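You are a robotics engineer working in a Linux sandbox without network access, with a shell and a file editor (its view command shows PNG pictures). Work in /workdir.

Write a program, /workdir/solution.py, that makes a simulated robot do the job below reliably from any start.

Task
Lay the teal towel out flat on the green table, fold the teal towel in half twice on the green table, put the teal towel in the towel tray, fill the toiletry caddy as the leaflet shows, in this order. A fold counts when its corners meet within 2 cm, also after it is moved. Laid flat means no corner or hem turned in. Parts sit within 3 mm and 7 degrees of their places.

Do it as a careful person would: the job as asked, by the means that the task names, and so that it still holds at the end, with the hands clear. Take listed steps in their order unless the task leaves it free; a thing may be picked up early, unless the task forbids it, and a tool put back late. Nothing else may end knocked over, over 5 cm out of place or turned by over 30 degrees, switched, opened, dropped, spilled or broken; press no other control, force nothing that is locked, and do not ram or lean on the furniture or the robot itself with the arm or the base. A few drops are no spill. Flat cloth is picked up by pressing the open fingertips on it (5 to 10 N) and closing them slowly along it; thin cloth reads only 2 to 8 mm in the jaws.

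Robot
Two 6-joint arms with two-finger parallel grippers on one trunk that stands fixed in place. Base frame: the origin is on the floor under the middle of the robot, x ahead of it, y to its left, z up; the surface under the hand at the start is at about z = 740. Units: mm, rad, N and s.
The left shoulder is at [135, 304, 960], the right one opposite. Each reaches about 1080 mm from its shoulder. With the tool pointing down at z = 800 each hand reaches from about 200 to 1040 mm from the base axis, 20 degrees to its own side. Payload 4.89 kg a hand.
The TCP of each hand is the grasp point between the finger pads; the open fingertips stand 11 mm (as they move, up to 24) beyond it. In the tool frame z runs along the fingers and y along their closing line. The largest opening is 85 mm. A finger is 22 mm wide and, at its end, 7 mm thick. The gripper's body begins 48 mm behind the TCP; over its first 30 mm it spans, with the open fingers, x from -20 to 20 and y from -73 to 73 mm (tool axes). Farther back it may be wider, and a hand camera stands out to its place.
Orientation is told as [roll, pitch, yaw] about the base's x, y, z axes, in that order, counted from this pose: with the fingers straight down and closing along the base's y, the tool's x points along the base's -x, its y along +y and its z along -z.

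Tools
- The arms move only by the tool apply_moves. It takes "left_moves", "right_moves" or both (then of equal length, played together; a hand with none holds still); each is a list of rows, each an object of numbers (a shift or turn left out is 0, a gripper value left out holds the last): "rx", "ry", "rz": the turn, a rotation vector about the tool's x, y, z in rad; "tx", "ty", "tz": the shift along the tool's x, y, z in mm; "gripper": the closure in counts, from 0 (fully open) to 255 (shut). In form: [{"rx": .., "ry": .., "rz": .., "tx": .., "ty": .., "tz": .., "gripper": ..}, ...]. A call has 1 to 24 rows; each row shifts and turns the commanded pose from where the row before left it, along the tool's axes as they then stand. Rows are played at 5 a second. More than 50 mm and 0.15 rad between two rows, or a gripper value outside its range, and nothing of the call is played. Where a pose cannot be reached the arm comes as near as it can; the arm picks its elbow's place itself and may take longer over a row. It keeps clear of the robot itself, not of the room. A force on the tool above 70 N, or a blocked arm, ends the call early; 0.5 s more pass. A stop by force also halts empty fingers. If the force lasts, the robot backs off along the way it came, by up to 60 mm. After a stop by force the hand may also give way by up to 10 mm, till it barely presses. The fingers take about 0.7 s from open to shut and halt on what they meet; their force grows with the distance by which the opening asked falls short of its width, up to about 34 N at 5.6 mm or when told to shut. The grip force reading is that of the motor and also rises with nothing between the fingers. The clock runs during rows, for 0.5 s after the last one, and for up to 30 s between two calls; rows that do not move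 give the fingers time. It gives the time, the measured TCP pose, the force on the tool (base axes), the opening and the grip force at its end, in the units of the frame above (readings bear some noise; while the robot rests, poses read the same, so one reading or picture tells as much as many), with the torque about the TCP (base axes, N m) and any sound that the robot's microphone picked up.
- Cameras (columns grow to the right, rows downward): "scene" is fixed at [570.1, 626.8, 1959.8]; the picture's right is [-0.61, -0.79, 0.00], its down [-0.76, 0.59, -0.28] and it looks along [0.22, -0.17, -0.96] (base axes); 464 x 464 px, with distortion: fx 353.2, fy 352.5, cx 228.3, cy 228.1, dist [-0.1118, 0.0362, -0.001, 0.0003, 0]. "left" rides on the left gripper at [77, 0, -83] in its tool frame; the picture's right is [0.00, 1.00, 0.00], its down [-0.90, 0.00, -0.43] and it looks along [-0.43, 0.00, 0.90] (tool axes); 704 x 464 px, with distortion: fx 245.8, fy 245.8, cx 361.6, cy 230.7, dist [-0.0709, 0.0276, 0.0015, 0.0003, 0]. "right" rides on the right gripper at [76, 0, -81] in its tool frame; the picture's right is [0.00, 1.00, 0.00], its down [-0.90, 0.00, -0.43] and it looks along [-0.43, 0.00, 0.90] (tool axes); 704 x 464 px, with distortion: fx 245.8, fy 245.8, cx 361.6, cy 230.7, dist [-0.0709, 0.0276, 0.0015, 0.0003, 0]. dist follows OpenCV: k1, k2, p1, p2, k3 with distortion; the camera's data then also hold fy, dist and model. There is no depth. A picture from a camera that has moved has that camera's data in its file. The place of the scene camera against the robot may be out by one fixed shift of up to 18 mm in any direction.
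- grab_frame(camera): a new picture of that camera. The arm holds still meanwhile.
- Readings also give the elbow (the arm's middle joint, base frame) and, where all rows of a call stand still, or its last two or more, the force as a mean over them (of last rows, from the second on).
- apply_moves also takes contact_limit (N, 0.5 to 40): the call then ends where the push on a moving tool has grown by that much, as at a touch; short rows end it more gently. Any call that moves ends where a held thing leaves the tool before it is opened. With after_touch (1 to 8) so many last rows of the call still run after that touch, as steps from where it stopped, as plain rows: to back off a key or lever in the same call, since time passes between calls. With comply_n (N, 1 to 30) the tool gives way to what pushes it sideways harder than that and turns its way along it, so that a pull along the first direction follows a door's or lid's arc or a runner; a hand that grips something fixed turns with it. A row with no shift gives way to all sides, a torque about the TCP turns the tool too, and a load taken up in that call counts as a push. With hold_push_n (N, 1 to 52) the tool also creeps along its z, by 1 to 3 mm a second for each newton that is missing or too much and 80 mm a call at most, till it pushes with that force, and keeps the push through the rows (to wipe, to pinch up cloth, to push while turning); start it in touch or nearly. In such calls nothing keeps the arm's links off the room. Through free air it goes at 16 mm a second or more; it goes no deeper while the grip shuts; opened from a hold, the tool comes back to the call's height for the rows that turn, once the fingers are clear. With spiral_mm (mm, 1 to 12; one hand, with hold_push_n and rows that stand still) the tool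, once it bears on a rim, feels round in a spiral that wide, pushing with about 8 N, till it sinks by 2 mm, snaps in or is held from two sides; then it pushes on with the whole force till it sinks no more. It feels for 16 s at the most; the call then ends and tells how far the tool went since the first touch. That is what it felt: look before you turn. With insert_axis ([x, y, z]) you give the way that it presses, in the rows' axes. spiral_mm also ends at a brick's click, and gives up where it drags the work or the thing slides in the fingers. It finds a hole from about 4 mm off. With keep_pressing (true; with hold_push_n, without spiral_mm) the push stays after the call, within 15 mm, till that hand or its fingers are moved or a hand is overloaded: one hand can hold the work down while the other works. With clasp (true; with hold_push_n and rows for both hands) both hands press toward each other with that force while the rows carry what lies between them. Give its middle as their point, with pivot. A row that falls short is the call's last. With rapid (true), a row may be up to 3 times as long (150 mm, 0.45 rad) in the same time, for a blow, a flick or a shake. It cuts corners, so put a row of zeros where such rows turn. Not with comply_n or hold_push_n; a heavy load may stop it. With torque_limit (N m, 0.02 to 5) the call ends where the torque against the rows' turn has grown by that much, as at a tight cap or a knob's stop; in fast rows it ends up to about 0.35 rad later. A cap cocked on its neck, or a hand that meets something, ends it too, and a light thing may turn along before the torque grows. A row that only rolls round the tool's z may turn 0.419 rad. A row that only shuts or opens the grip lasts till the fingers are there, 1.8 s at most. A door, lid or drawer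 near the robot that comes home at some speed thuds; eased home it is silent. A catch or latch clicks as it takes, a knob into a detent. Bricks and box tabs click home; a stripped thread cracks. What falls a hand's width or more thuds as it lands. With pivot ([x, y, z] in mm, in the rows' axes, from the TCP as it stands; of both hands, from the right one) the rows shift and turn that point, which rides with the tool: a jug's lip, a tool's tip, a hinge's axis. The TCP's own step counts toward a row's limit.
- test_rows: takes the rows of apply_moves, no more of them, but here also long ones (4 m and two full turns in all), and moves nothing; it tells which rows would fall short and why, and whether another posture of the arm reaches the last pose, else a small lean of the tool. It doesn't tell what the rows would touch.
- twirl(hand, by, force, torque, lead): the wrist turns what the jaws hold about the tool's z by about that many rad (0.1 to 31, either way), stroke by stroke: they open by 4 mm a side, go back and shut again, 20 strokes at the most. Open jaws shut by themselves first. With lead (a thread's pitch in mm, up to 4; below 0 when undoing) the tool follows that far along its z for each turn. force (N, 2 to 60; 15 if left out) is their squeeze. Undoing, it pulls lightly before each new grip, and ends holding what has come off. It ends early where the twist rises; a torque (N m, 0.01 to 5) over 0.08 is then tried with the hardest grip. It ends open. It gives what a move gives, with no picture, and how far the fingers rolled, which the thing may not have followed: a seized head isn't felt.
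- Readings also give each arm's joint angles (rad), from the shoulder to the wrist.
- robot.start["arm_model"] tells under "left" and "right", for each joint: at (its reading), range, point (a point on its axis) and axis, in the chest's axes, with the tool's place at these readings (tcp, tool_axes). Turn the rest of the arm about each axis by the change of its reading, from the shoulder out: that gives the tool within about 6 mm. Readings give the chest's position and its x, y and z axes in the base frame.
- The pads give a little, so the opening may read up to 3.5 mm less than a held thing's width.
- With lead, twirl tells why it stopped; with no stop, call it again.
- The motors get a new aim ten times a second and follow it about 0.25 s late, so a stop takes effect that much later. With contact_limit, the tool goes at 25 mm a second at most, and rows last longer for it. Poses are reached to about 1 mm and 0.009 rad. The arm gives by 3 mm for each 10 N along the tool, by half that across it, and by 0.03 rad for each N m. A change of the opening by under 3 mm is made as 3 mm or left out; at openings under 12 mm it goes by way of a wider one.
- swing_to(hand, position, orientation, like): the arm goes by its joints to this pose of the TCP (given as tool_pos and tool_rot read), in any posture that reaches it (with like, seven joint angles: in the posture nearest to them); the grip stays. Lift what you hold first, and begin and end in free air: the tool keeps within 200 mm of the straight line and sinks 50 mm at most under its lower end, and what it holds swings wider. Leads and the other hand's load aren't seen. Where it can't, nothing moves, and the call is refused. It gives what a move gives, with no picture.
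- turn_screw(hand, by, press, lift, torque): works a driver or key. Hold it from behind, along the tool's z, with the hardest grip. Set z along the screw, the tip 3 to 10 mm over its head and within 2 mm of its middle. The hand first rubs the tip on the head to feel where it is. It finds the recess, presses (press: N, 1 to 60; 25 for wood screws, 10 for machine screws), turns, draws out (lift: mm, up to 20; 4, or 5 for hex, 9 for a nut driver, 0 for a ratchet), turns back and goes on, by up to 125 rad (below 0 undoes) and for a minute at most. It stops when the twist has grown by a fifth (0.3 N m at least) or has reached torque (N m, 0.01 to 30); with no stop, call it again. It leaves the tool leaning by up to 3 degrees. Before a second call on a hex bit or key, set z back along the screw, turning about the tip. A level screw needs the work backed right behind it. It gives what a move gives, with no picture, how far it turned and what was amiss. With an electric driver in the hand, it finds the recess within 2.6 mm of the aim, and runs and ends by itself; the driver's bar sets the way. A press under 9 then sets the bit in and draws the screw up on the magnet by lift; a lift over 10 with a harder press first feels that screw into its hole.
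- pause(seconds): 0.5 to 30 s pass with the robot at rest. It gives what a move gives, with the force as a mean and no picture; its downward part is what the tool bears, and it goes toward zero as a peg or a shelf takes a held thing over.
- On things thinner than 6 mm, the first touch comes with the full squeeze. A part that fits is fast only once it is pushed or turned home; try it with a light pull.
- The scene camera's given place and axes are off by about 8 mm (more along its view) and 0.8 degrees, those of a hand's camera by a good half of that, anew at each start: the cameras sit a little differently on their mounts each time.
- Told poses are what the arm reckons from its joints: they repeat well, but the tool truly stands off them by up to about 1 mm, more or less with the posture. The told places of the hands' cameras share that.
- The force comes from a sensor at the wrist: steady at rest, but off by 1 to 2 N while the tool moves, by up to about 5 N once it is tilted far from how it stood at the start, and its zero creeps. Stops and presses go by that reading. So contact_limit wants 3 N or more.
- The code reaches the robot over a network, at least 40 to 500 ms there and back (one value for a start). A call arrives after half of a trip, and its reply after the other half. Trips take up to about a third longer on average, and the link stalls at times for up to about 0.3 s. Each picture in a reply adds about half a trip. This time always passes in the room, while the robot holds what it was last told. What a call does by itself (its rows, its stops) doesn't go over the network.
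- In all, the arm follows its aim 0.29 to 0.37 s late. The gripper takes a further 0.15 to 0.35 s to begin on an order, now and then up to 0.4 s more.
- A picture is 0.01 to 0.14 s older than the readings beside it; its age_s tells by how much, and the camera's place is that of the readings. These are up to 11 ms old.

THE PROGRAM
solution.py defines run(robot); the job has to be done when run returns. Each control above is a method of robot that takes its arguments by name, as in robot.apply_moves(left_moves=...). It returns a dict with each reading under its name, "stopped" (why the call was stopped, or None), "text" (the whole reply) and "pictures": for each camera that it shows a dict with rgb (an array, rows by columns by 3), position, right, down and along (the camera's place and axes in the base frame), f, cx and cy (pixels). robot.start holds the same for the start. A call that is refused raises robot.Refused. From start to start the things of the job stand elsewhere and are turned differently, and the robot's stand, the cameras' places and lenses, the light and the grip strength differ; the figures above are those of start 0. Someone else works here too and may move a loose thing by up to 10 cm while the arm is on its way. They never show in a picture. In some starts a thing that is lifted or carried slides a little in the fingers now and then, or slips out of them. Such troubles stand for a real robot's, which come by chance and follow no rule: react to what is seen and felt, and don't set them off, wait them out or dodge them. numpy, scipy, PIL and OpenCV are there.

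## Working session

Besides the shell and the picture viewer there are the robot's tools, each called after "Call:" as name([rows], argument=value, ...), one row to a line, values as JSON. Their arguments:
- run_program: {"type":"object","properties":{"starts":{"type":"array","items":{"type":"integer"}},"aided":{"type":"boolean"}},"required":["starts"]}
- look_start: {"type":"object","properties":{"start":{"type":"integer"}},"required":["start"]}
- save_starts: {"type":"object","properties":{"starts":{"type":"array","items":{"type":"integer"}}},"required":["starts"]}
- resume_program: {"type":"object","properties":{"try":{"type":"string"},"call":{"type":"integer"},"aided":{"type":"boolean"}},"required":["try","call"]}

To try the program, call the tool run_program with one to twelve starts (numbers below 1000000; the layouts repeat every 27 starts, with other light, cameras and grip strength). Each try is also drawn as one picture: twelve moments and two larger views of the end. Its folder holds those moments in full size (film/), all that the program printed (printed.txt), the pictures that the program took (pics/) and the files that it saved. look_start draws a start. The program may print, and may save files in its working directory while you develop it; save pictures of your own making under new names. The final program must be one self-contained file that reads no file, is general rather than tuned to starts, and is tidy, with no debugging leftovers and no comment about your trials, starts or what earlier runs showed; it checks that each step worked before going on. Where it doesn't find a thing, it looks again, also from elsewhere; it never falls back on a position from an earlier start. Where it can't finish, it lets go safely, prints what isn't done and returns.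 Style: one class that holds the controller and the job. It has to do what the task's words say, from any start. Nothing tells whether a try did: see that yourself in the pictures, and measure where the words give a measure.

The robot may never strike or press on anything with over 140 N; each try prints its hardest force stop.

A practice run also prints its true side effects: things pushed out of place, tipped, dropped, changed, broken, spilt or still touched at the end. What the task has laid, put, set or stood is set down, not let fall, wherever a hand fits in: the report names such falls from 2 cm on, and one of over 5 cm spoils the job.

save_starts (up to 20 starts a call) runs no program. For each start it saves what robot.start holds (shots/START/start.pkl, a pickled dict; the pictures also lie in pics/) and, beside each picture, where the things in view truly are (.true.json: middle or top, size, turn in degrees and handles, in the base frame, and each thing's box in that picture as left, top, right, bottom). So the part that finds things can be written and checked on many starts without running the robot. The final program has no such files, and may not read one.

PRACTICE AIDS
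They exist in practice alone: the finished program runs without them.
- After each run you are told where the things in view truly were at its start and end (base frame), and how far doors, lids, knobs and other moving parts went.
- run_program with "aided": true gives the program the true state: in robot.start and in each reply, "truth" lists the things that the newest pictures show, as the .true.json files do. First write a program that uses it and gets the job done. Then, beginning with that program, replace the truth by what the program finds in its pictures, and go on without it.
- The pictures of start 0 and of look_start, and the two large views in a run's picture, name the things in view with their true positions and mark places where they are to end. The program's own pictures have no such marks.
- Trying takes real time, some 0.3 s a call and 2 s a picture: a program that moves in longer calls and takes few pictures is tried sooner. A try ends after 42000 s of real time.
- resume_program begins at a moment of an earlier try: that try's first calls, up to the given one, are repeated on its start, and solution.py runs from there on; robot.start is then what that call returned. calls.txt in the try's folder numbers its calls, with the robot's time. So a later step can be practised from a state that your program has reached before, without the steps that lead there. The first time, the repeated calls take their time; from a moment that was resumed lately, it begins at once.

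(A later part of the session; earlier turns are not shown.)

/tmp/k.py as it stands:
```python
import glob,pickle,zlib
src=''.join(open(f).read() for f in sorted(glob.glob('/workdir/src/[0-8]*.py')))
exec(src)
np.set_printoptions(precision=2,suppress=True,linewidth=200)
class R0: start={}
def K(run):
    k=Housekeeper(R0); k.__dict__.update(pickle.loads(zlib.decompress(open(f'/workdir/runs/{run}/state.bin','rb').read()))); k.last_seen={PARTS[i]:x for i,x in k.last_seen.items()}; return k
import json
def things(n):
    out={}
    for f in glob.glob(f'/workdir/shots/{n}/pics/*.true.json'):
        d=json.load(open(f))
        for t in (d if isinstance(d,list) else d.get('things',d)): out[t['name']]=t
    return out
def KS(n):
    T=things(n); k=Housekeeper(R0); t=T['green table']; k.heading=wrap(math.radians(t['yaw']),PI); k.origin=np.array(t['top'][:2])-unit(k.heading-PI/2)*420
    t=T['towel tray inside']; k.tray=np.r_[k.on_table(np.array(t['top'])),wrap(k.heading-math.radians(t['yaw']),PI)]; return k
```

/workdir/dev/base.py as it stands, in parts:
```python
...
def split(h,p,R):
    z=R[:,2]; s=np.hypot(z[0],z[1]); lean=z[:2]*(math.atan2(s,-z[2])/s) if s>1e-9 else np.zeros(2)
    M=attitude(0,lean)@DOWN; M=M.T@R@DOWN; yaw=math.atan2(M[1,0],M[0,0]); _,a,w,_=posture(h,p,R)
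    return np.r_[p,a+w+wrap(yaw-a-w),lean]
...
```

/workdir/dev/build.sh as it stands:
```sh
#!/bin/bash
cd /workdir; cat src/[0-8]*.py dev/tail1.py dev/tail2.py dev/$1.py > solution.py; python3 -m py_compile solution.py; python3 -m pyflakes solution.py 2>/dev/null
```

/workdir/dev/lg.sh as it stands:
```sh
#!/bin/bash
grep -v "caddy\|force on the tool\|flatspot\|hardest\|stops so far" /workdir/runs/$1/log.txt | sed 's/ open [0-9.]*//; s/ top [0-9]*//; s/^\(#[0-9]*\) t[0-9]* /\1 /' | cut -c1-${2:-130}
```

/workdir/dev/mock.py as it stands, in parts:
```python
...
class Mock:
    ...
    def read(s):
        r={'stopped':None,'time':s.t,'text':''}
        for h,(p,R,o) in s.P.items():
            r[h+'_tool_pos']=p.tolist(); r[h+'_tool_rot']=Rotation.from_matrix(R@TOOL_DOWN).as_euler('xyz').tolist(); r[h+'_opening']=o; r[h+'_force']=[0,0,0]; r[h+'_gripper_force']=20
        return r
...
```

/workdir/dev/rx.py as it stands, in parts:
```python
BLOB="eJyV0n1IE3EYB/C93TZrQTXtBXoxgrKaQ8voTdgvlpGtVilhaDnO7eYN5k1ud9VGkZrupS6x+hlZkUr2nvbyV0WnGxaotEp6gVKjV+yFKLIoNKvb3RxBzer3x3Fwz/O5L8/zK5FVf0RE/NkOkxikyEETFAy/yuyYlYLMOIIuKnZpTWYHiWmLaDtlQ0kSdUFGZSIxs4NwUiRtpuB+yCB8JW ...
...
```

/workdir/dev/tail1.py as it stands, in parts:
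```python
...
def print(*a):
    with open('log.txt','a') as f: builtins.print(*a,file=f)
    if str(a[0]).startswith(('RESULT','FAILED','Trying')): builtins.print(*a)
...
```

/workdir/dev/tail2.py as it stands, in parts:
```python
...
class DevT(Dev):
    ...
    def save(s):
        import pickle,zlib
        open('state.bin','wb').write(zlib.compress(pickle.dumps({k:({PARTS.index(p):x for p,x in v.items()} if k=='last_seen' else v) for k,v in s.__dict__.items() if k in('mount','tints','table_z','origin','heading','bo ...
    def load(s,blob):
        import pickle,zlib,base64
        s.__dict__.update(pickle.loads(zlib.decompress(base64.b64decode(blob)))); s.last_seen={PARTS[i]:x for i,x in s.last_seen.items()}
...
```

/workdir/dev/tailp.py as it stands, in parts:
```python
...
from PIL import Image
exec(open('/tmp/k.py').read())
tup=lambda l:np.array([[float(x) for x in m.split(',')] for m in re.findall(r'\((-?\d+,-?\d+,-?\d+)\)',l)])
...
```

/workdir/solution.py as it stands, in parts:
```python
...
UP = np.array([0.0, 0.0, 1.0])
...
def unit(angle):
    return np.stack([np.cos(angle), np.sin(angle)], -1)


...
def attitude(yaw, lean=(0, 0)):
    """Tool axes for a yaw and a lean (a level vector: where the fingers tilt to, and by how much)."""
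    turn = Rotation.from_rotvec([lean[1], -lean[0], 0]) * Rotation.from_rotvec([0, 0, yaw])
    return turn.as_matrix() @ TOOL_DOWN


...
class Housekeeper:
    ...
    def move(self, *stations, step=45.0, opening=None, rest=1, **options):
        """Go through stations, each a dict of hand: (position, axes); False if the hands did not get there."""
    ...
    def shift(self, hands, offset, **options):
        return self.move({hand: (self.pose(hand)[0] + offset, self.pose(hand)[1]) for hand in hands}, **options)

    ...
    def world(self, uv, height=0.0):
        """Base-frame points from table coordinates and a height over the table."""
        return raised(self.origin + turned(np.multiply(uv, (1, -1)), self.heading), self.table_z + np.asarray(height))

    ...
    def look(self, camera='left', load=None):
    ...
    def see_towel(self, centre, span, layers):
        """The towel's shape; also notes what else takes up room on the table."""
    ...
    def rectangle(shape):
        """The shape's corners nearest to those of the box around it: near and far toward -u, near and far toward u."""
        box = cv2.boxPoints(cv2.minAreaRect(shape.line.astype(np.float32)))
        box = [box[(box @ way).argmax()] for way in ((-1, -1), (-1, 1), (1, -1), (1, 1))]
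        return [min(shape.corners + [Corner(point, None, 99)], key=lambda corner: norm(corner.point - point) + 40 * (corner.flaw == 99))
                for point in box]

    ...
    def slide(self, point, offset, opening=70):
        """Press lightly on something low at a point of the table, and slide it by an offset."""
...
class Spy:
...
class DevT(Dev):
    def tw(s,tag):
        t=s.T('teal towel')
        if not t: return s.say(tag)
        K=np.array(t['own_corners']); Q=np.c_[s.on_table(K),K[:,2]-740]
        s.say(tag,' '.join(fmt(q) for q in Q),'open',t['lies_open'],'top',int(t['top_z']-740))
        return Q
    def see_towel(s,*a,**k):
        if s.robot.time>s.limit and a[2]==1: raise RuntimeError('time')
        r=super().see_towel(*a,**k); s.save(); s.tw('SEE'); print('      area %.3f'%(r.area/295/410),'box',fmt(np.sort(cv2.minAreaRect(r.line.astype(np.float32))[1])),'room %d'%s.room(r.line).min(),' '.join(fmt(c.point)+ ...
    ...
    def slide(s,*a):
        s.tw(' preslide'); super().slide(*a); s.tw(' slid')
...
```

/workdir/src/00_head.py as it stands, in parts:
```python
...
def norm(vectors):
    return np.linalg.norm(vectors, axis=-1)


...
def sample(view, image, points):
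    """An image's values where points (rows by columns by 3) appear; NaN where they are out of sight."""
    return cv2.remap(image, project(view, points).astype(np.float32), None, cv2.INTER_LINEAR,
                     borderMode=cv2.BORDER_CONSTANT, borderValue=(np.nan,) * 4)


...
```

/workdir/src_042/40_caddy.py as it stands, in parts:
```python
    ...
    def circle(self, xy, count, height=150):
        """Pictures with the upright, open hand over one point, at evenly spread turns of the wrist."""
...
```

```bash
cd /workdir && awk '/RESULT fold1 True/{f=1} f' runs/045_start14/log.txt | cut -c1-150 | head -70; ls runs/045_start14/pics | tail -32 | grep png | tr '\n' ' '; python3 - <<'E'
import json,glob
t=json.load(open(glob.glob('/workdir/shots/0/pics/*scene*.true.json')[0]))
for x in (t if isinstance(t,list) else t.get('things',t)):
    if any(k in x['name'] for k in('table','tray','towel')): print(x)
E
```

```text
RESULT fold1 True box(209,308) t263 top-bottom [[-4.0, 2.0], [-10.0, -4.0]]
#103 t263  preslide (-212,27,8) (-208,25,3) (90,30,3) (80,26,9) open 0.5 top 22
#109 t280  slid (-197,-23,0) (-192,-23,-7) (106,-14,-7) (98,-21,-1) open 0.5 top 22
#113 t286 NEAR (-203,177) (-197,-23,0) (-192,-23,-7) (106,-14,-7) (98,-21,-1) open 0.5 top 22
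      found [-195.   178.9] f4
#124 t312 pinch r(-177,146,5) o11.6 | x-97 l0.30
#124 t312  side inset 0 l(-176,-4,5) o5.1 (-196,-28,11) (-192,-26,8) (106,-14,-6) (98,-21,-1) open 0.5 top 23
#125 t314  carry r(-148,145,68) l(-148,-1,70) | (-165,-23,80) (-161,-23,78) (106,-14,-6) (98,-21,-1) open 0.45 top 81
#126 t319  carry r(-169,-45,307) l(-25,-46,290) | (-18,-71,306) (-14,-67,303) (18,-76,37) (22,-49,50) open 0.09 top 326
#128 t326  carry r(-169,158,112) l(-21,147,105) | (-17,123,123) (-13,128,121) (12,43,13) (16,66,6) open 0.27 top 131
#129 t326 NEAR (-3,48) (-17,123,123) (-13,128,121) (12,43,13) (16,66,6) open 0.27 top 131
      found [11.  42.7] f5
#129 t326   lower [11.  42.7 -3.1]
#130 t329  carry r(-151,98,54) l(-5,80,53) | (6,57,69) (10,63,67) (7,32,12) (15,53,7) open 0.26 top 73
#131 t329 NEAR (11,43) (7,57,69) (10,63,67) (7,32,12) (15,53,7) open 0.27 top 73
      found [ 8.1 31.3] f8
#131 t329   lower [ 8.1 31.3 -7.6]
#132 t332  carry r(-150,85,32) l(-6,55,32) | (6,32,49) (10,38,47) (8,29,12) (16,51,6) open 0.26 top 52
#136 t339  letgo (7,29,17) (17,32,10) (8,29,6) (16,51,3) open 0.27 top 37
#141 t351 SEE (7,29,17) (17,32,10) (8,29,6) (16,51,3) open 0.27 top 37
      area 0.253 box (154,211) room 46 (-186,71)f9 (-165,212)f10 (40,178)f8 (17,28)f13
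#141 t351 fold2 True box(154,211) t351 (7,29,17) (17,32,10) (8,29,6) (16,51,3) open 0.27 top 37
RESULT fold2 True box(154,211) t351 max 24 (-8,-22,3) (2,-20,7) (-8,-23,14)
#145 t359 tray [347.  262.1   6.7] (array([344.6, 263.6]), 7.380586088849441)
#145 t359  preslide (7,29,17) (17,32,10) (8,29,6) (16,51,3) open 0.27 top 37
#150 t371  slid (9,-36,14) (18,-33,7) (10,-36,3) (17,-14,2) open 0.27 top 37
#154 t377 NEAR (17,-36) (9,-36,14) (18,-33,7) (10,-36,3) (17,-14,2) open 0.27 top 37
      found [ 18.7 -39.9] f11
#161 t393  carry l(-73,44,242) | (-51,16,259) (-41,19,258) (-51,18,252) (-46,40,246) open 0.12 top 260
#161 t393 lifted D138 (-51,16,259) (-41,19,258) (-51,18,252) (-46,40,246) open 0.12 top 260
RESULT lifted D138 max 25 (-6,-23,6) (4,-21,12) (-5,-24,13)
#163 t401  carry l(301,237,228) | (276,212,245) (280,204,243) (276,214,238) (300,210,233) open 0.12 top 249
#164 t404  carry l(296,169,44) | (274,145,65) (277,137,64) (273,146,59) (296,142,52) open 0.25 top 65
#174 t418 SEE (270,135,24) (271,127,17) (263,136,13) (286,130,9) open 0.27 top 39
      area 0.223 box (154,208) room -54 (259,131)f14 (287,339)f22 (317,332)f28 (420,310)f6 (413,128)f10
#174 t418 fold2T True box(154,208) t418 (270,135,24) (271,127,17) (263,136,13) (286,130,9) open 0.27 top 39
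RESULT fold2T True box(154,208) t418 max 23 (-23,6,4) (-15,-4,8) (-16,5,15)
#182 t427 tray [346.7 261.5   6.8] (array([344.6, 263.6]), 7.380586088849441)
RESULT towel done t427
141_left.png 143_left.png 161_left.png 164_left.png 173_left.png 175_left.png 177_left.png 179_left.png 187_left.png 189_left.png 209_left.png 211_left.png 213_left.png 215_left.png 217_left.png 219_left.png {'name': 'teal towel', 'centre': [816.0, 455.0, 764.0], 'corners': [[929.0, 456.0, 743.0], [836.0, 606.0, 746.0], [707.0, 436.0, 759.0], [774.0, 332.0, 749.0]], 'top_z': 808.0, 'own_corners': [[929.0, 456.0, 743.0], [792.0, 402.0, 742.0], [774.0, 332.0, 749.0], [836.0, 606.0, 746.0]], 'lies_open': 0.26, 'box': [184, 211, 258, 269]}
{'name': 'green table', 'top': [958.0, 315.0, 740.0], 'size': [1280.0, 830.0], 'yaw': -135.0}
{'name': 'towel tray inside', 'top': [1087.0, 709.0, 746.0], 'size': [228.0, 288.0], 'yaw': -140.0}
```

```bash
cd /workdir && python3 - <<'E'
from PIL import Image
d='runs/045_start14/pics/'
ims=[Image.open(d+n+'_left.png') for n in('141','175','187','213')]
W=Image.new('RGB',(1408,928))
for i,m in enumerate(ims): W.paste(m,(704*(i%2),464*(i//2)))
W.save('/tmp/a.png')
E
```

```text
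(no output)
```

View /tmp/a.png

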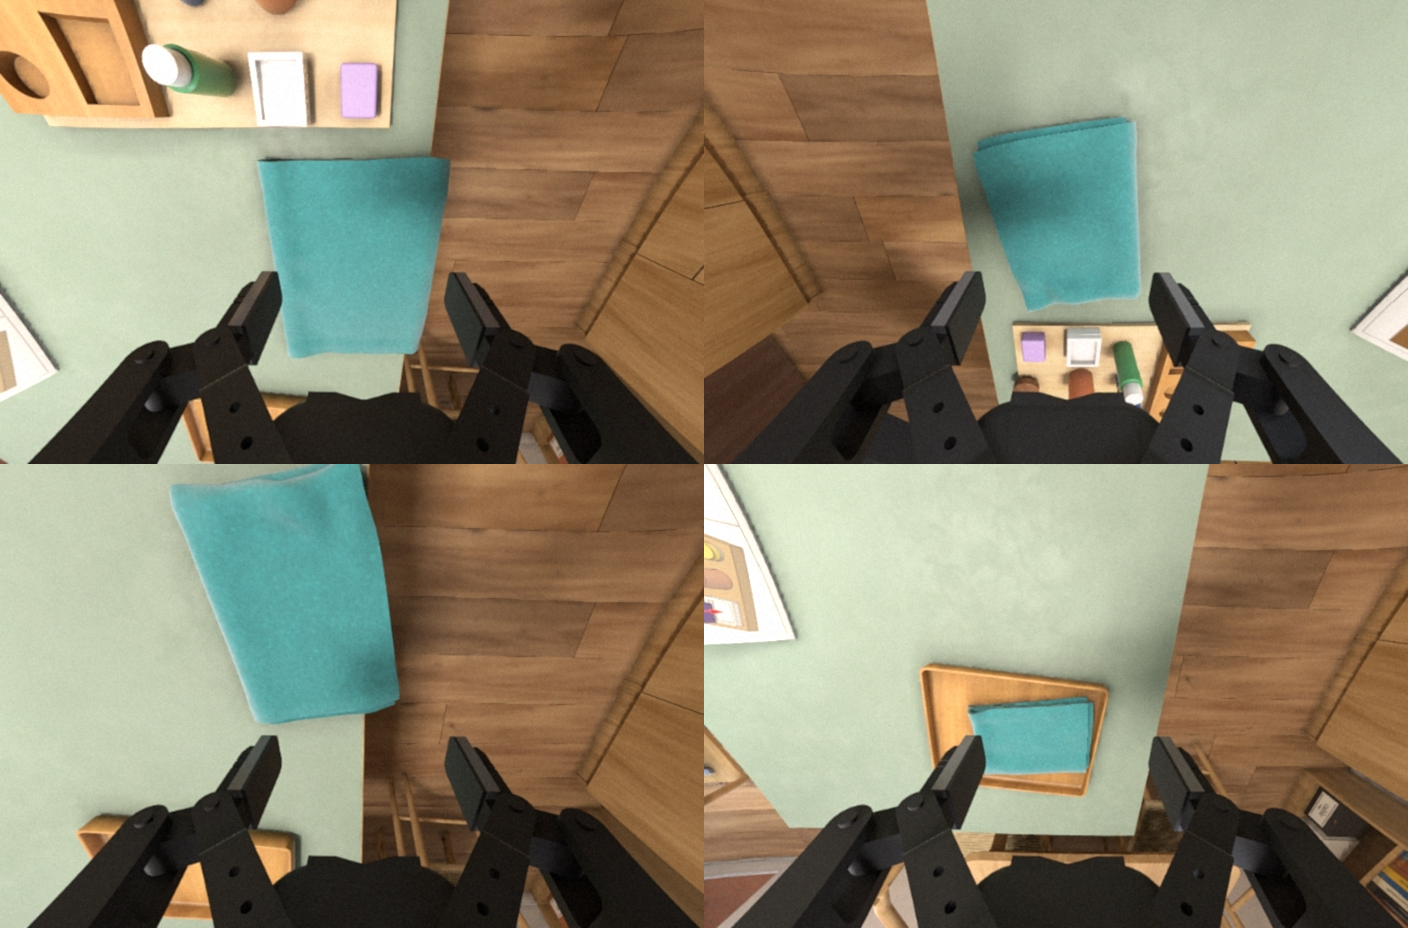

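```bash
cd /workdir && cat dev/mkx.py; cat dev/f1.py; python3 dev/f1.py 042 045; sed -n 136,146p runs/045_start14/calls.txt
```

```text
import sys,base64
# usage: mkx.py RUN body.py 'params'
blob=base64.b64encode(open(f'/workdir/runs/{sys.argv[1]}/state.bin','rb').read()).decode()
open('/workdir/dev/rx.py','w').write(f'BLOB="{blob}"\nRUN="{sys.argv[1]}"\nP=dict({sys.argv[3] if len(sys.argv)>3 else ""})\n'+open(f'/workdir/dev/{sys.argv[2]}.py').read())
import os; os.system('bash /workdir/dev/build.sh rx')
import re,sys,glob,numpy as np
np.set_printoptions(precision=1,suppress=True,linewidth=200)
def pts(s): return [np.array(list(map(float,m.split(',')))) for m in re.findall(r'\((-?\d+,-?\d+,-?\d+)\)',s)]
rows=[]
for r in sys.argv[1:]:
  for d in sorted(glob.glob(f'/workdir/runs/{r}_*')):
    L=open(d+'/log.txt').read().split('\n')
    for i,l in enumerate(L):
        if 'foldspot' not in l: continue
        blk=L[i:i+22]; g=lambda k:[x for x in blk if k in x]
        if not g('RESULT fold1') or g('Trying') and blk.index(g('Trying')[0])<blk.index(g('RESULT fold1')[0]): continue
        pin=g(' pinch ')[0]; tips=pts(pin)[:2]; o=list(map(float,re.findall(r' o([\d.]+)',pin))); lean=list(map(float,re.findall(r' l([\d.]+)',pin)))
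        pre=pts(g('NEAR')[0]); near=lambda P,p:min(P,key=lambda q:np.linalg.norm(q-p))
        c=[x for x in blk[:blk.index(g('letgo')[0])] if ' carry ' in x]; cc=lambda x:(pts(re.sub(r'OFF\S+','',x.split('|')[0])),pts(x.split('|')[1]))
        (t1,q1),(t2,q2)=cc(c[0]),cc(c[-1]); fin=pts(g('letgo')[0]); res=eval(g('RESULT fold1')[0].split('top-bottom')[1])
        row=[]
        for h in (0,1):
            j=min(range(4),key=lambda j:np.linalg.norm(q1[j]-t1[h]))
            row+=[lean[h]*100,o[h],*(pre[j]-tips[h])[:2],(q1[j]-t1[h])[0],*(q2[j]-t2[h]),*(fin[j]-t2[h])[:2],*res[h]]
        rows.append(row); print(d[-11:].replace('start','').strip('/'),' || '.join('l%2.0f o%.1f pre%4.0f%4.0f lift%4.0f end%4.0f%4.0f%3.0f fin%4.0f%4.0f res%3.0f%4.0f'%tuple(row[k:k+12]) for k in (0,12)))
A=np.array(rows); print(A.mean(0)); print(A.std(0))
042_0 l28 o4.4 pre -11  -7 lift  -8 end  -8   3 10 fin  -3 -22 res  4   4 || l 0 o5.3 pre  16 -12 lift  11 end  12   1 11 fin  14 -21 res -3   4
042_13 l43 o2.4 pre -16  -3 lift  -8 end  -9   2  0 fin -10 -14 res 13   4 || l 0 o4.0 pre  18 -10 lift  17 end  18   0  1 fin  17 -24 res  5   1
042_15 l 0 o7.4 pre -15 -12 lift  -7 end  -8   0 -5 fin -10 -27 res  4  -2 || l 0 o5.9 pre  18 -11 lift  17 end  17  -2 -1 fin  14 -26 res  0   0
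042_16 l 0 o8.0 pre -15 -12 lift  -9 end  -9   0 -5 fin  -8 -26 res  4  -4 || l 0 o7.1 pre  18 -11 lift  17 end  17   0 -1 fin  14 -28 res -2  -2
042_18 l37 o6.5 pre -16  -9 lift  -9 end  -8   3 -5 fin  -5 -27 res  4  -6 || l 0 o4.1 pre  18 -10 lift  17 end  18  -1 -2 fin  12 -31 res -2  -6
042_26 l39 o5.7 pre -18  -8 lift  -8 end  -9   2 -6 fin  -5 -25 res  8  -6 || l 0 o5.7 pre  16 -10 lift  15 end  16  -2 -4 fin  15 -27 res  1  -3
042_7 l37 o6.4 pre -17  -8 lift  -8 end  -7   1 -9 fin  -8 -24 res -1  -1 || l 0 o6.7 pre  16  -8 lift  11 end  10  -1 -6 fin   8 -33 res -1  -5
045_0 l33 o5.3 pre -17 -10 lift  -9 end  -9   2 -4 fin  -1 -27 res  8  -6 || l 0 o5.3 pre  18 -11 lift  17 end  16  -2 -2 fin  16 -26 res  4  -1
045_1 l 0 o7.0 pre -17  -9 lift -12 end -11   1 -4 fin  -9 -25 res  4  -3 || l 0 o3.9 pre  16 -11 lift  16 end  17  -1 -3 fin  13 -27 res  1  -2
045_12 l 2 o6.4 pre -17 -10 lift  -6 end  -7   0  7 fin  -8 -23 res  5   5 || l 0 o6.0 pre  16 -10 lift  17 end  16  -1 -3 fin  14 -24 res  0   1
045_14 l39 o6.8 pre -17 -11 lift -10 end  -9   2 -4 fin -14 -24 res -4   2 || l 0 o6.8 pre  18 -10 lift  16 end  16  -1 -3 fin   7 -30 res-10  -4
045_15 l 0 o5.9 pre -15 -11 lift  -9 end -10   1  6 fin -10 -19 res -0  13 || l 0 o6.2 pre  15  -9 lift  14 end  15  -1 -3 fin  12 -24 res -5   1
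045_16 l 0 o8.4 pre -16 -12 lift  -9 end -10   1  7 fin -12 -18 res -0  25 || l 0 o2.8 pre  13 -10 lift  10 end  11  -4 -5 fin   8 -14 res -5  26
045_16 l 0 o6.4 pre -17 -11 lift  -9 end  -9   1 -1 fin  -8 -12 res  6  13 || l 0 o6.9 pre  17 -11 lift  15 end  15  -1 -3 fin  13 -23 res -1   2
045_20 l 0 o6.1 pre -17  -8 lift  -6 end  -5   1 -1 fin  -9 -19 res  6   0 || l 0 o6.1 pre  16 -10 lift   7 end   7  -1 -2 fin  14 -27 res  1  -3
045_22 l37 o5.5 pre -18  -6 lift -11 end -11   3 -2 fin -14 -22 res -4   6 || l 0 o6.0 pre  14 -14 lift  15 end  17  -2 -3 fin   8 -28 res -7  -1
045_3 l 0 o3.5 pre -18  -9 lift -13 end -13   1  5 fin  -5 -25 res  6  -6 || l 0 o5.9 pre  14 -11 lift  13 end  12  -1 -5 fin  10 -33 res -4  -9
045_4 l48 o6.1 pre -20 -11 lift  -8 end -10   3 -6 fin -16 -24 res  2   4 || l 0 o6.5 pre  18  -9 lift  15 end  14   0 11 fin   9 -24 res -4   1
045_5 l 0 o6.8 pre -18  -9 lift -11 end -11   0 -4 fin -16 -25 res -1   5 || l 0 o3.6 pre  16 -12 lift   9 end   9   1 12 fin   4 -21 res -8   1
045_9 l14 o7.5 pre -16 -12 lift  -8 end  -7   1  5 fin -10 -18 res  3   8 || l 0 o6.1 pre  16 -11 lift  16 end  15  -1 -1 fin  14 -24 res  0   1
045_9 l 0 o3.2 pre -16 -10 lift -13 end -13   2  1 fin  -8 -13 res  6   7 || l 0 o4.1 pre  16 -13 lift  17 end  18  -1 -2 fin  10 -28 res -2  -2
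[ 17.    6.  -16.5  -9.4  -9.1  -9.2   1.4  -0.7  -9.  -21.9   3.5   3.    0.    5.5  16.3 -10.7  14.4  14.6  -1.   -0.7  11.7 -25.9  -2.    0. ]
[18.7  1.5  1.7  2.2  1.9  1.9  1.   5.2  3.9  4.5  4.   7.6  0.   1.2  1.5  1.3  3.   3.1  1.1  5.1  3.3  4.2  3.6  6.5]
136 339.0 s apply_moves
137 343.4 s apply_moves
138 348.4 s apply_moves
139 348.8 s grab_frame
140 351.1 s apply_moves
141 351.3 s grab_frame
142 357.4 s apply_moves
143 357.7 s grab_frame
144 359.6 s apply_moves
145 359.9 s grab_frame
146 363.3 s apply_moves
```

```bash
cd /workdir && cat > dev/f1b.py <<'E'
import re,sys,glob,numpy as np
np.set_printoptions(precision=1,suppress=True,linewidth=200)
def pts(s): return [np.array(list(map(float,m.split(',')))) for m in re.findall(r'\((-?\d+,-?\d+,-?\d+)\)',s)]
rows=[]
for r in sys.argv[1:]:
  for d in sorted(glob.glob(f'/workdir/runs/{r}_*')):
    L=open(d+'/log.txt').read().split('\n')
    for i,l in enumerate(L):
        if 'foldspot' not in l: continue
        blk=L[i:i+26]; g=lambda k:[x for x in blk if k in x]
        if not g('RESULT fold1') or g('Trying') and blk.index(g('Trying')[0])<blk.index(g('RESULT fold1')[0]): continue
        blk=blk[:blk.index(g('RESULT fold1')[0])+1]
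        f=lambda x:np.array(list(map(float,x.split('[')[1].split(']')[0].split())))
        sp=f(l); lo=f(g(' lower ')[-1]); q=np.array(pts(g('NEAR')[-1])); b=sorted(np.argsort(q[:,2])[:2],key=lambda j:q[j,0])
        fin=np.array(pts(g('letgo')[0])); res=np.array(eval(g('RESULT fold1')[0].split('top-bottom')[1]))
        ang=lambda q:np.degrees(np.arctan2(*(q[b[1]]-q[b[0]])[1::-1]))
        lead=re.findall(r"'lead': (-?[\d.]+)",g('drape')[0])[0]
        row=[sp[2],float(lead),2*lo[2]-sp[2]-1.15,lo[2],ang(q),ang(fin),*(lo[:2]-q[b[1],:2]),*q[b,2],*(fin-q)[b[0],:2],*(fin-q)[b[1],:2],q[b[1],0]-sp[0]-295,q[b[1],1],res[:,0].mean(),res[0,1]-res[1,1],res[:,1].mean()]
        rows.append(row); print('%-7s'%d.split('/')[-1].replace('start',''),'spot%4.1f lead%3.0f seen%4.1f used%4.1f true%4.1f end%4.1f | err%3.0f%3.0f z%3.0f%3.0f mvR%3.0f%3.0f mvL%3.0f%3.0f | at%4.0f%3.0f | lat%5.1f skew%3.0f v%3.0f'%tuple(row))
A=np.array(rows); print(A.mean(0)); print(A.std(0))
E
python3 dev/f1b.py 042 045
```

```text
042_0   spot 0.0 lead  0 seen 3.1 used 2.1 true 2.9 end 2.9 | err -4  0 z  3  3 mvR  0  0 mvL  0  0 | at  19 27 | lat  0.5 skew  0 v  4
042_13  spot 0.0 lead 16 seen 1.5 used 1.3 true 1.4 end 0.8 | err  0 -3 z  3  3 mvR -1  2 mvL  0 -1 | at  17 29 | lat  9.0 skew  3 v  2
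042_15  spot 0.0 lead  3 seen-1.1 used 0.0 true 0.4 end 0.4 | err -2  0 z  3  3 mvR  0  0 mvL  0  0 | at   3 30 | lat  2.0 skew -2 v -1
042_16  spot 0.0 lead  0 seen 0.7 used 0.9 true 0.6 end 0.6 | err -2  1 z  5  3 mvR  0  0 mvL  0  0 | at   5 25 | lat  1.0 skew -2 v -3
042_18  spot 0.0 lead  0 seen 0.2 used 0.7 true 0.6 end 0.6 | err -2 -1 z  7  5 mvR  0  0 mvL  0  0 | at   2 27 | lat  1.0 skew  0 v -6
042_26  spot 0.0 lead  5 seen 0.7 used 0.9 true 1.0 end 0.6 | err  0 -2 z  3  3 mvR  0  2 mvL  0  0 | at   1 29 | lat  4.5 skew -3 v -4
042_7   spot 0.0 lead -1 seen 1.5 used 1.3 true 1.4 end 0.8 | err -0 -1 z  4  3 mvR  0 -1 mvL -4 -4 | at   8 28 | lat -1.0 skew  4 v -3
045_0   spot 0.0 lead  0 seen-1.3 used-0.1 true-0.2 end-0.2 | err -1  0 z  7  3 mvR  0  0 mvL  0  0 | at   0 26 | lat  6.0 skew -5 v -4
045_1   spot 0.0 lead  1 seen-0.7 used 0.2 true 0.2 end 0.4 | err -0 -1 z  3  3 mvR  0 -1 mvL  0  0 | at   2 29 | lat  2.5 skew -1 v -2
045_12  spot 0.0 lead 11 seen-0.3 used 0.4 true 1.7 end 1.7 | err -2 -0 z  3  3 mvR  0  0 mvL  0  0 | at  14 40 | lat  2.5 skew  4 v  3
045_14  spot 0.0 lead -4 seen-0.7 used 0.2 true 1.0 end 1.0 | err -4 -0 z  3  3 mvR  0  0 mvL  0  0 | at   1 30 | lat -7.0 skew  6 v -1
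045_15  spot 0.0 lead  8 seen 3.3 used 2.2 true 3.9 end 3.8 | err -2 -0 z  3  3 mvR  0  0 mvL  1  0 | at  22 33 | lat -2.5 skew 12 v  7
045_16  spot 0.0 lead-19 seen-1.9 used-0.4 true 0.8 end 1.0 | err -2 14 z-21-12 mvR  0 -1 mvL  0  0 | at  -2-24 | lat -2.5 skew -1 v 26
045_16  spot 0.0 lead 16 seen 3.1 used 2.1 true 3.5 end 2.5 | err -2 -2 z  3  3 mvR -1  3 mvL  0 -2 | at  28 22 | lat  2.5 skew 11 v  8
045_20  spot 0.0 lead  9 seen 0.2 used 0.7 true 0.6 end 0.6 | err  0 -2 z  3  5 mvR  0  0 mvL  0  0 | at   8 28 | lat  3.5 skew  3 v -2
045_22  spot 0.0 lead -7 seen-0.1 used 0.5 true 1.7 end 1.7 | err -2 -1 z  3  3 mvR  0  0 mvL  0  0 | at   2 27 | lat -5.5 skew  7 v  2
045_3   spot 0.0 lead -5 seen-1.3 used-0.1 true-0.2 end-0.2 | err -3 -2 z  3  3 mvR  0  0 mvL  0  0 | at  -5 44 | lat  1.0 skew  3 v -8
045_4   spot 0.0 lead-22 seen 3.1 used 2.1 true 2.7 end 3.1 | err -2 -2 z  3  3 mvR  1 -2 mvL  0  0 | at  -2 12 | lat -1.0 skew  3 v  2
045_5   spot 0.0 lead -4 seen 0.5 used 0.8 true 2.7 end 2.7 | err  1 -3 z  3  3 mvR  0  0 mvL  0  0 | at   3 46 | lat -4.5 skew  4 v  3
045_9   spot 0.0 lead 11 seen 2.6 used 1.9 true 2.5 end 2.3 | err -1  0 z  5  3 mvR  1  1 mvL  0  0 | at  17 34 | lat  1.5 skew  7 v  4
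045_9   spot 0.0 lead  1 seen-1.9 used-0.4 true-1.0 end-0.8 | err  0  0 z  3  3 mvR -1 -1 mvL  0  0 | at  -7 26 | lat  2.0 skew  9 v  2
[ 0.   0.9  0.5  0.8  1.3  1.2 -1.5 -0.3  2.5  2.5 -0.   0.1 -0.1 -0.3  6.5 27.   0.7  3.   1.5]
[ 0.   9.4  1.7  0.8  1.3  1.2  1.4  3.4  5.4  3.3  0.5  1.1  0.9  0.9  9.2 13.4  3.7  4.5  6.7]
```

```bash
cd /workdir && cat > dev/x2.py <<'E'
def run(robot):
    import pickle
    k=DevT(Spy(robot)); k.load(BLOB)
    shape=k.see_towel((-80,110),260,4)
    out=[]
    def peek(C,deg,dist,h,first=False):
        tool=np.clip(deg,45,100)
        toward=k.heading-math.radians(tool)
        axes=attitude(toward,1.35*unit(toward))
        cam=k.world(C-dist*unit(math.radians(deg)),h)
        pos=cam-axes@(77,0,-83)
        st=[{'left':(pos+110*UP,axes)}]*first+[{'left':(pos,axes)}]
        ok=k.move(*st,step=30,rest=2,opening=85)
        v=k.look(); Q=k.tw('peek %d %d %s'%(deg,h,ok))
        out.append(dict(deg=deg,h=h,Q=Q,C=C,position=v['position'],axes=v['axes']))
    C=k.rectangle(shape)[2].point
    for i,(deg,h) in enumerate(((30,12),(50,12),(75,12),(100,12),(135,12),(135,45))):
        peek(C,deg,max(90,(C[1]+35)/math.sin(math.radians(deg))),h,i==0)
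    k.shift(['left'],110*UP)
    k.slide(C+(-95,65),(0,-39-C[1]))
    C=np.array([C[0],-39])
    for i,(deg,h) in enumerate(((15,5),(45,5),(75,5),(135,5),(135,-50),(75,-50))):
        peek(C,deg,90,h,i==0)
    k.shift(['left'],160*UP)
    pickle.dump(out,open('peeks.bin','wb'))
E
python3 dev/mkx.py 045_start14 x2; tail -3 solution.py
```

```text
        peek(C,deg,90,h,i==0)
    k.shift(['left'],160*UP)
    pickle.dump(out,open('peeks.bin','wb'))
```

Call:
resume_program(try="045_start14", call=141, aided=true)

```text
start 14: the program ran to its end; ended at 421 s after 38 calls; force stops 0; side effects: none; picture: runs/046_start14/film.png
truly, at the start (base frame, mm): teal towel middle [816.0, 455.0, 764.0], its own corners [[929.0, 456.0, 743.0], [792.0, 402.0, 742.0], [774.0, 332.0, 749.0], [836.0, 606.0, 746.0]], 26% lying open; green table top [958.0, 315.0, 740.0], turned -135.0 degrees; towel tray inside top [1094.0, 678.0, 746.0], turned -142.0 degrees; toiletry caddy middle [656.0, 150.0, 759.0], turned -135.0 degrees; shampoo bottle middle [619.0, 284.0, 787.0], turned 6.0 degrees; conditioner bottle middle [535.0, 172.0, 787.0], turned -98.0 degrees; shower gel bottle middle [578.0, 228.0, 787.0], turned -135.0 degrees; body lotion bottle middle [465.0, 209.0, 787.0], turned 49.0 degrees; soap dish middle [585.0, 333.0, 759.0], turned -135.0 degrees; lavender soap middle [535.0, 383.0, 758.0], turned -135.0 degrees; cotton bud pot middle [529.0, 277.0, 774.0], turned -135.0 degrees; pot lid middle [455.0, 327.0, 757.0], turned -113.0 degrees; lip balm tin middle [424.0, 271.0, 760.0], turned -135.0 degrees; toiletries board middle [580.0, 226.0, 744.0], turned -135.0 degrees
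truly, at the end (base frame, mm): teal towel middle [642.0, 537.0, 749.0], its own corners [[622.0, 638.0, 709.0], [635.0, 634.0, 699.0], [627.0, 625.0, 693.0], [647.0, 623.0, 707.0]], 26% lying open; green table top [958.0, 315.0, 740.0], turned -135.0 degrees; towel tray inside top [1094.0, 678.0, 746.0], turned -142.0 degrees; toiletry caddy middle [656.0, 150.0, 759.0], turned -135.0 degrees; shampoo bottle middle [619.0, 284.0, 787.0], turned 6.0 degrees; conditioner bottle middle [535.0, 172.0, 787.0], turned -98.0 degrees; shower gel bottle middle [578.0, 228.0, 787.0], turned -135.0 degrees; body lotion bottle middle [465.0, 209.0, 787.0], turned 49.0 degrees; soap dish middle [585.0, 333.0, 759.0], turned -135.0 degrees; lavender soap middle [535.0, 383.0, 758.0], turned -135.0 degrees; cotton bud pot middle [529.0, 277.0, 774.0], turned -135.0 degrees; pot lid middle [455.0, 327.0, 757.0], turned -113.0 degrees; lip balm tin middle [424.0, 271.0, 760.0], turned -135.0 degrees; brown mailer front wall middle [846.0, 427.0, 601.0], turned to 0.0 degrees (shut 90.0, open 0.0); brown mailer left front ear middle [937.0, 518.0, 601.0], turned to -0.0 degrees (shut 90.0, open 0.0); toiletries board middle [580.0, 226.0, 744.0], turned -135.0 degrees
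truly, parts that move: brown mailer front wall turns from 90 (shut) to 0 (open) degrees: 0 at the start, 0 to 0 on the way, 0 at the end; brown mailer left front ear turns from 90 (shut) to 0 (open) degrees: -0 at the start, -0 to -0 on the way, -0 at the end; brown mailer right front ear turns from 90 (shut) to 0 (open) degrees: -0 at the start, -0 to -0 on the way, -0 at the end
```

```bash
cd /workdir; cut -c1-200 runs/046_start14/log.txt; cat > dev/pk.py <<'E'
import sys,glob,json,pickle
exec(open('/tmp/k.py').read())
run=sys.argv[1]; k=K(run)
P=pickle.load(open(f'/workdir/runs/{run}/peeks.bin','rb'))
files=sorted(glob.glob(f'/workdir/runs/{run}/pics/*_left.png'))[-len(P):]
tiles=[]
for p,f in zip(P,files):
    j=json.load(open(f[:-3]+'json')); rgb=cv2.imread(f)
    view=dict(j,position=p['position'],axes=p['axes'])
    C=k.world(p['C'],10); ahead=C-p['position']; ahead/=norm(ahead); aside=np.cross(ahead,UP); aside/=norm(aside); up=np.cross(aside,ahead)
    g=np.stack(np.meshgrid(np.arange(-50,50,.22),np.arange(35,-35,-.22)),-1)
    t=sample(view,rgb.astype(np.float32),C+g@np.array([aside,up])); t=np.nan_to_num(t).astype(np.uint8).copy()
    for q in p['Q']:
        w=k.world(q[:2],q[2]+740-k.table_z)-p['position']; w=w*((C-p['position'])@ahead)/(w@ahead)+p['position']-C
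        cv2.circle(t,(int((w@aside+50)/.22),int((35-w@up)/.22)),2,(0,0,255),-1)
    cv2.putText(t,'%d %d'%(p['deg'],p['h']),(4,16),0,.6,(255,255,255),1); tiles.append(t)
cv2.imwrite('/tmp/a.png',np.vstack([np.hstack(tiles[i:i+3]) for i in range(0,len(tiles),3)]))
E
python3 dev/pk.py 046_start14
```

```text
#4 t356 SEE (7,29,17) (17,32,10) (8,29,6) (16,51,3) open 0.27 top 37
      area 0.252 box (154,211) room 48 (-186,71)f7 (-164,211)f7 (40,178)f8 (18,28)f13
#7 t364 peek 30 12 True (7,29,17) (17,32,10) (8,29,6) (16,51,3) open 0.27 top 37
#9 t367 peek 50 12 True (7,29,17) (17,32,10) (8,29,6) (16,51,3) open 0.27 top 37
#11 t370 peek 75 12 True (7,29,17) (17,32,10) (8,29,6) (16,51,3) open 0.27 top 37
#13 t373 peek 100 12 True (7,29,17) (17,32,10) (8,29,6) (16,51,3) open 0.27 top 37
#15 t375 peek 135 12 True (7,29,17) (17,32,10) (8,29,6) (16,51,3) open 0.27 top 37
#17 t377 peek 135 45 True (7,29,17) (17,32,10) (8,29,6) (16,51,3) open 0.27 top 37
#18 t379  preslide (7,29,17) (17,32,10) (8,29,6) (16,51,3) open 0.27 top 37
#24 t396  slid (8,-38,13) (17,-34,6) (9,-37,3) (16,-15,1) open 0.27 top 37
#27 t404 peek 15 5 True (8,-38,13) (17,-34,6) (9,-37,3) (16,-15,1) open 0.27 top 37
#29 t406 peek 45 5 True (8,-38,13) (17,-34,6) (9,-37,3) (16,-15,1) open 0.27 top 37
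#31 t410 peek 75 5 True (8,-38,13) (17,-34,6) (9,-37,3) (16,-15,1) open 0.27 top 37
#33 t413 peek 135 5 True (8,-38,13) (17,-34,6) (9,-37,3) (16,-15,1) open 0.27 top 37
#35 t415 peek 135 -50 True (7,-33,-23) (14,-20,-28) (7,-17,-27) (12,-7,-10) open 0.26 top 36
#37 t419 peek 75 -50 True (-33,-31,-33) (-25,-15,-36) (-32,-14,-36) (-23,-5,-17) open 0.24 top 36
```

View /tmp/a.png

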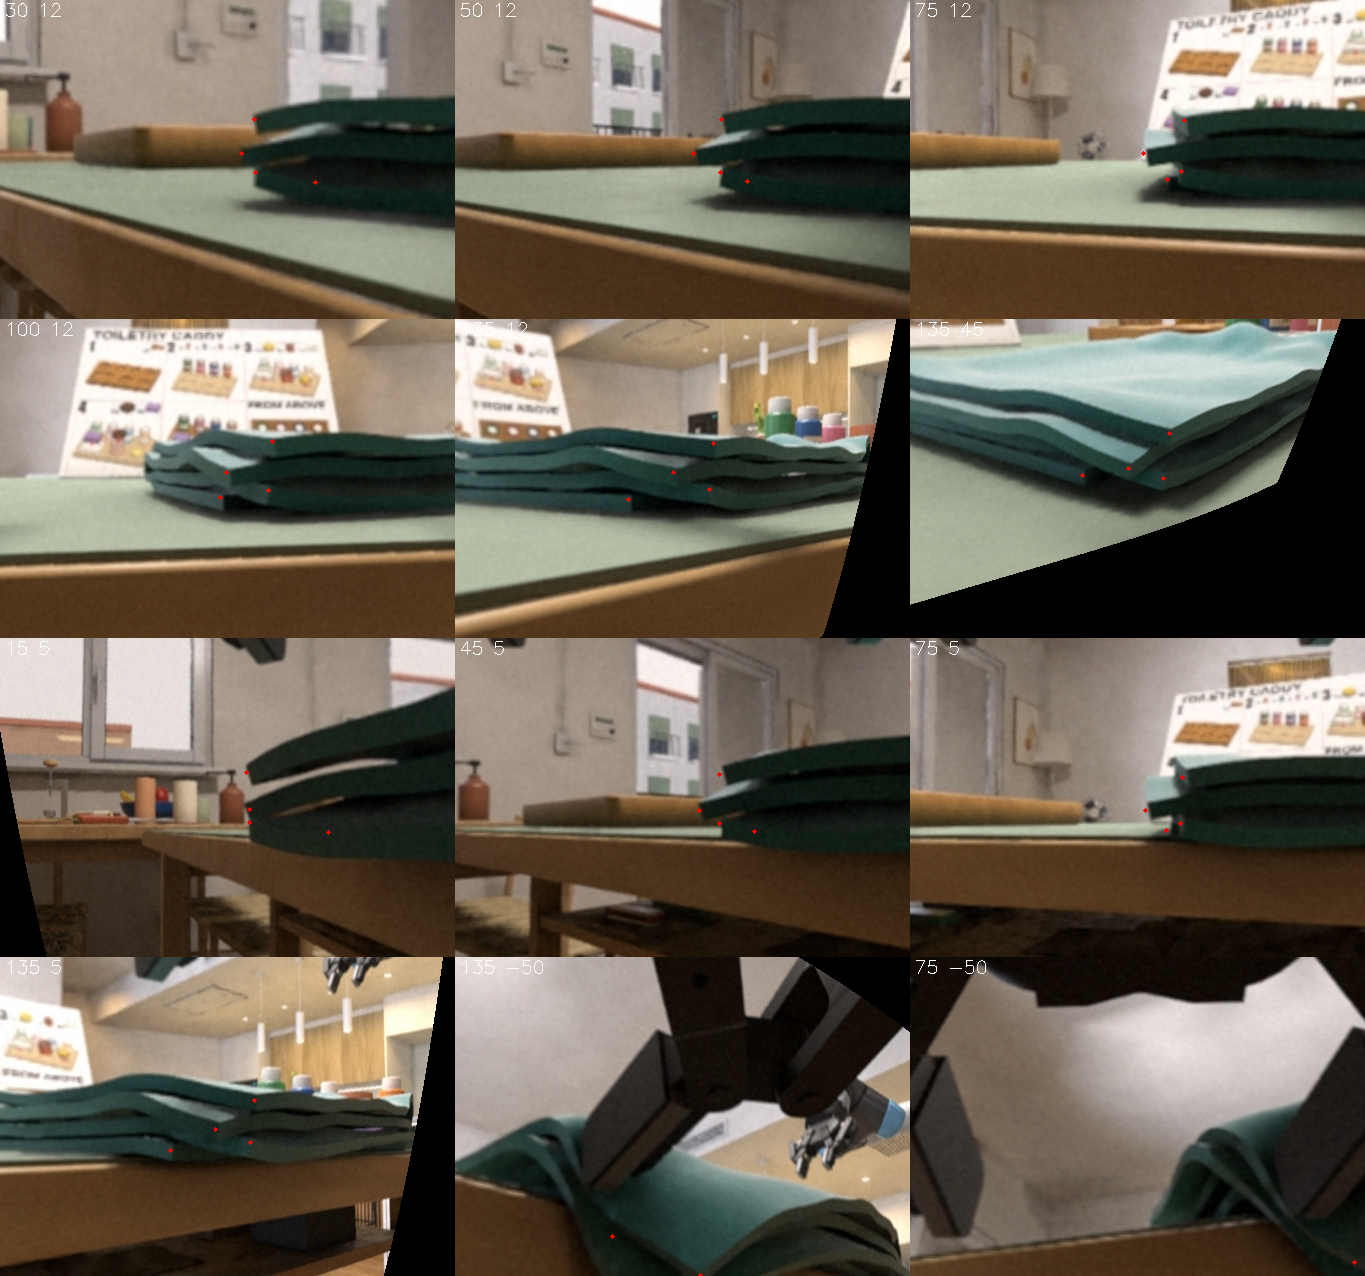

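```bash
cd /workdir && f(){ echo == $1; tac runs/$1/log.txt | awk '/RESULT fold1 True/{print; exit} {print}' | tac | grep -v "found\|caddy\|preslide" | sed 's/ open [0-9.]*//; s/^#[0-9]* t[0-9]* //' | awk '/SEE/{exit} {print}' | cut -c1-130; }; f 045_start9; f 045_start5; f 045_start22; f 045_start16
```

```text
== 045_start9
RESULT fold1 True box(209,302) t698 top-bottom [[6.0, 7.0], [-2.0, -2.0]]
 slid (101,-20,-7) (100,-24,-2) (-190,-17,18) (-196,-19,-4) top 23
NEAR (-198,179) (101,-20,-7) (100,-24,-2) (-190,-17,18) (-196,-19,-4) top 23
pinch r(-176,148,5) o8.1 | x-92 l0.22
 side inset 0 l(-174,-4,5) o5.2 (98,-16,-5) (96,-19,0) (-193,-25,12) (-196,-21,8) top 31
 carry r(-147,149,65) l(-146,-1,69) | (98,-16,-5) (96,-19,0) (-165,-23,80) (-167,-18,76) top 90
 carry r(-171,-45,310) l(-26,-45,292) | (3,-81,50) (14,-50,50) (-20,-70,307) (-21,-70,303) top 338
 carry r(-169,157,111) l(-20,149,103) | (22,61,13) (29,72,9) (-17,125,120) (-18,124,116) top 137
NEAR (-1,48) (22,61,13) (29,72,9) (-17,125,120) (-18,124,116) top 137
  lower [20.4 60.3 -0.5]
 carry r(-145,108,54) l(5,96,54) | (21,49,13) (29,59,9) (16,73,70) (14,72,66) top 80
NEAR (20,60) (21,49,13) (29,59,9) (16,73,70) (14,72,66) top 80
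  lower [ 32.3 102.3  -9.7]
 carry r(-126,163,32) l(19,126,32) | (17,49,13) (26,58,8) (31,103,49) (30,102,44) top 58
 letgo (17,49,12) (26,58,7) (33,85,26) (28,94,16) top 47
== 045_start5
RESULT fold1 True box(207,304) t678 top-bottom [[-1.0, 5.0], [-8.0, 1.0]]
 slid (109,-11,18) (117,-11,0) (-181,-26,-3) (-181,-21,5) top 21
NEAR (-192,177) (109,-11,18) (117,-11,0) (-181,-26,-3) (-181,-21,5) top 21
pinch r(-171,148,5) o7.9 | x-86 l0.22
 side inset 0 l(-160,-4,5) o4.8 (105,-5,19) (113,-6,2) (-180,-26,9) (-181,-23,11) top 22
 carry r(-142,148,65) l(-142,-2,69) | (105,-5,19) (114,-6,2) (-160,-24,78) (-161,-20,79) top 83
 carry r(-160,-45,309) l(-14,-43,291) | (21,-42,52) (6,-81,39) (-5,-67,305) (-11,-68,304) top 330
 carry r(-160,157,109) l(-11,149,104) | (39,77,3) (25,53,10) (-5,125,121) (-11,125,119) top 129
NEAR (9,48) (39,77,3) (25,53,10) (-5,125,121) (-11,125,119) top 129
  lower [16.1 51.5 -1.8]
 carry r(-149,103,52) l(0,88,53) | (40,69,3) (24,45,10) (13,66,68) (8,64,67) top 72
NEAR (16,52) (40,69,3) (24,45,10) (13,66,68) (8,64,67) top 72
  lower [18.6 43.8 -3.7]
 carry r(-145,86,32) l(3,66,33) | (40,68,3) (24,45,10) (18,44,48) (11,42,46) top 52
 letgo (40,69,3) (26,46,7) (20,41,9) (13,39,15) top 36
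== 045_start22
RESULT fold1 True box(208,306) t370 top-bottom [[-4.0, 6.0], [-7.0, -1.0]]
 slid (-177,-25,-6) (-180,-21,3) (115,-17,1) (121,-14,-4) top 19
NEAR (-188,178) (-177,-25,-6) (-180,-21,3) (115,-17,1) (121,-14,-4) top 19
pinch r(-164,147,6) o6.7 | x-98 l0.28
 side inset 0 l(-160,-3,4) o4.8 (-176,-26,9) (-179,-23,11) (114,-16,3) (121,-13,-2) top 21
 carry r(-135,148,66) l(-134,0,70) | (-149,-23,79) (-153,-19,80) (114,-16,3) (121,-13,-2) top 80
 carry r(-138,-44,310) F6 l(6,-44,290) F7 | (18,-66,305) (11,-69,305) (39,-33,49) (43,-55,34) top 332
 carry r(-137,158,112) l(13,149,105) | (22,127,123) (15,126,121) (49,66,8) (43,39,8) top 133
NEAR (29,48) (22,127,123) (15,126,121) (49,66,8) (43,39,8) top 133
  lower [42.2 41.1 -2.6]
 carry r(-121,95,52) l(27,77,54) | (42,58,70) (36,53,69) (48,54,9) (39,29,9) top 73
NEAR (42,41) (42,58,70) (36,53,69) (48,54,9) (39,29,9) top 73
  lower [38.4 29.2 -6.5]
 carry r(-121,81,32) l(24,53,31) | (41,34,48) (34,29,46) (48,53,9) (40,28,9) top 48
 letgo (50,29,10) (30,27,13) (49,53,5) (41,29,5) top 35
== 045_start16
RESULT fold1 True box(212,300) t880 top-bottom [[6.0, 13.0], [-1.0, 2.0]]
 slid (174,-11,2) (174,-10,8) (-119,-11,14) (-126,-24,-4) top 18
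NEAR (-136,183) (174,-11,2) (174,-10,8) (-119,-11,14) (-126,-24,-4) top 18
pinch r(-111,155,5) o12.0 | x-86 l0.22
 side inset 0 l(-104,-4,5) o4.8 (171,-7,3) (171,-5,9) (-119,-13,9) (-124,-24,11) top 23
 carry r(-83,155,65) l(-81,-1,70) | (171,-7,3) (171,-5,9) (-96,-11,75) (-100,-22,80) top 82
 carry r(-151,-45,309) l(0,-44,291) | (30,-90,46) (15,-41,38) (-1,-61,298) (9,-68,306) top 327
 carry r(-152,157,110) l(4,148,104) F6 | (50,56,4) (24,57,3) (2,131,112) (10,126,121) top 130
NEAR (24,48) (50,56,4) (24,57,3) (2,131,112) (10,126,121) top 130
  lower [50.3 57.6  0.9]
 carry r(-123,101,53) l(34,93,52) | (48,41,3) (22,45,3) (36,76,60) (46,72,68) top 73
NEAR (50,58) (48,41,3) (22,45,3) (36,76,60) (46,72,68) top 73
  lower [49.8 40.7 -1.8]
 carry r(-122,79,32) l(33,62,33) | (45,31,3) (21,36,3) (36,45,41) (47,41,49) top 52
 letgo (45,31,3) (21,36,3) (37,46,25) (50,32,8) top 37
```

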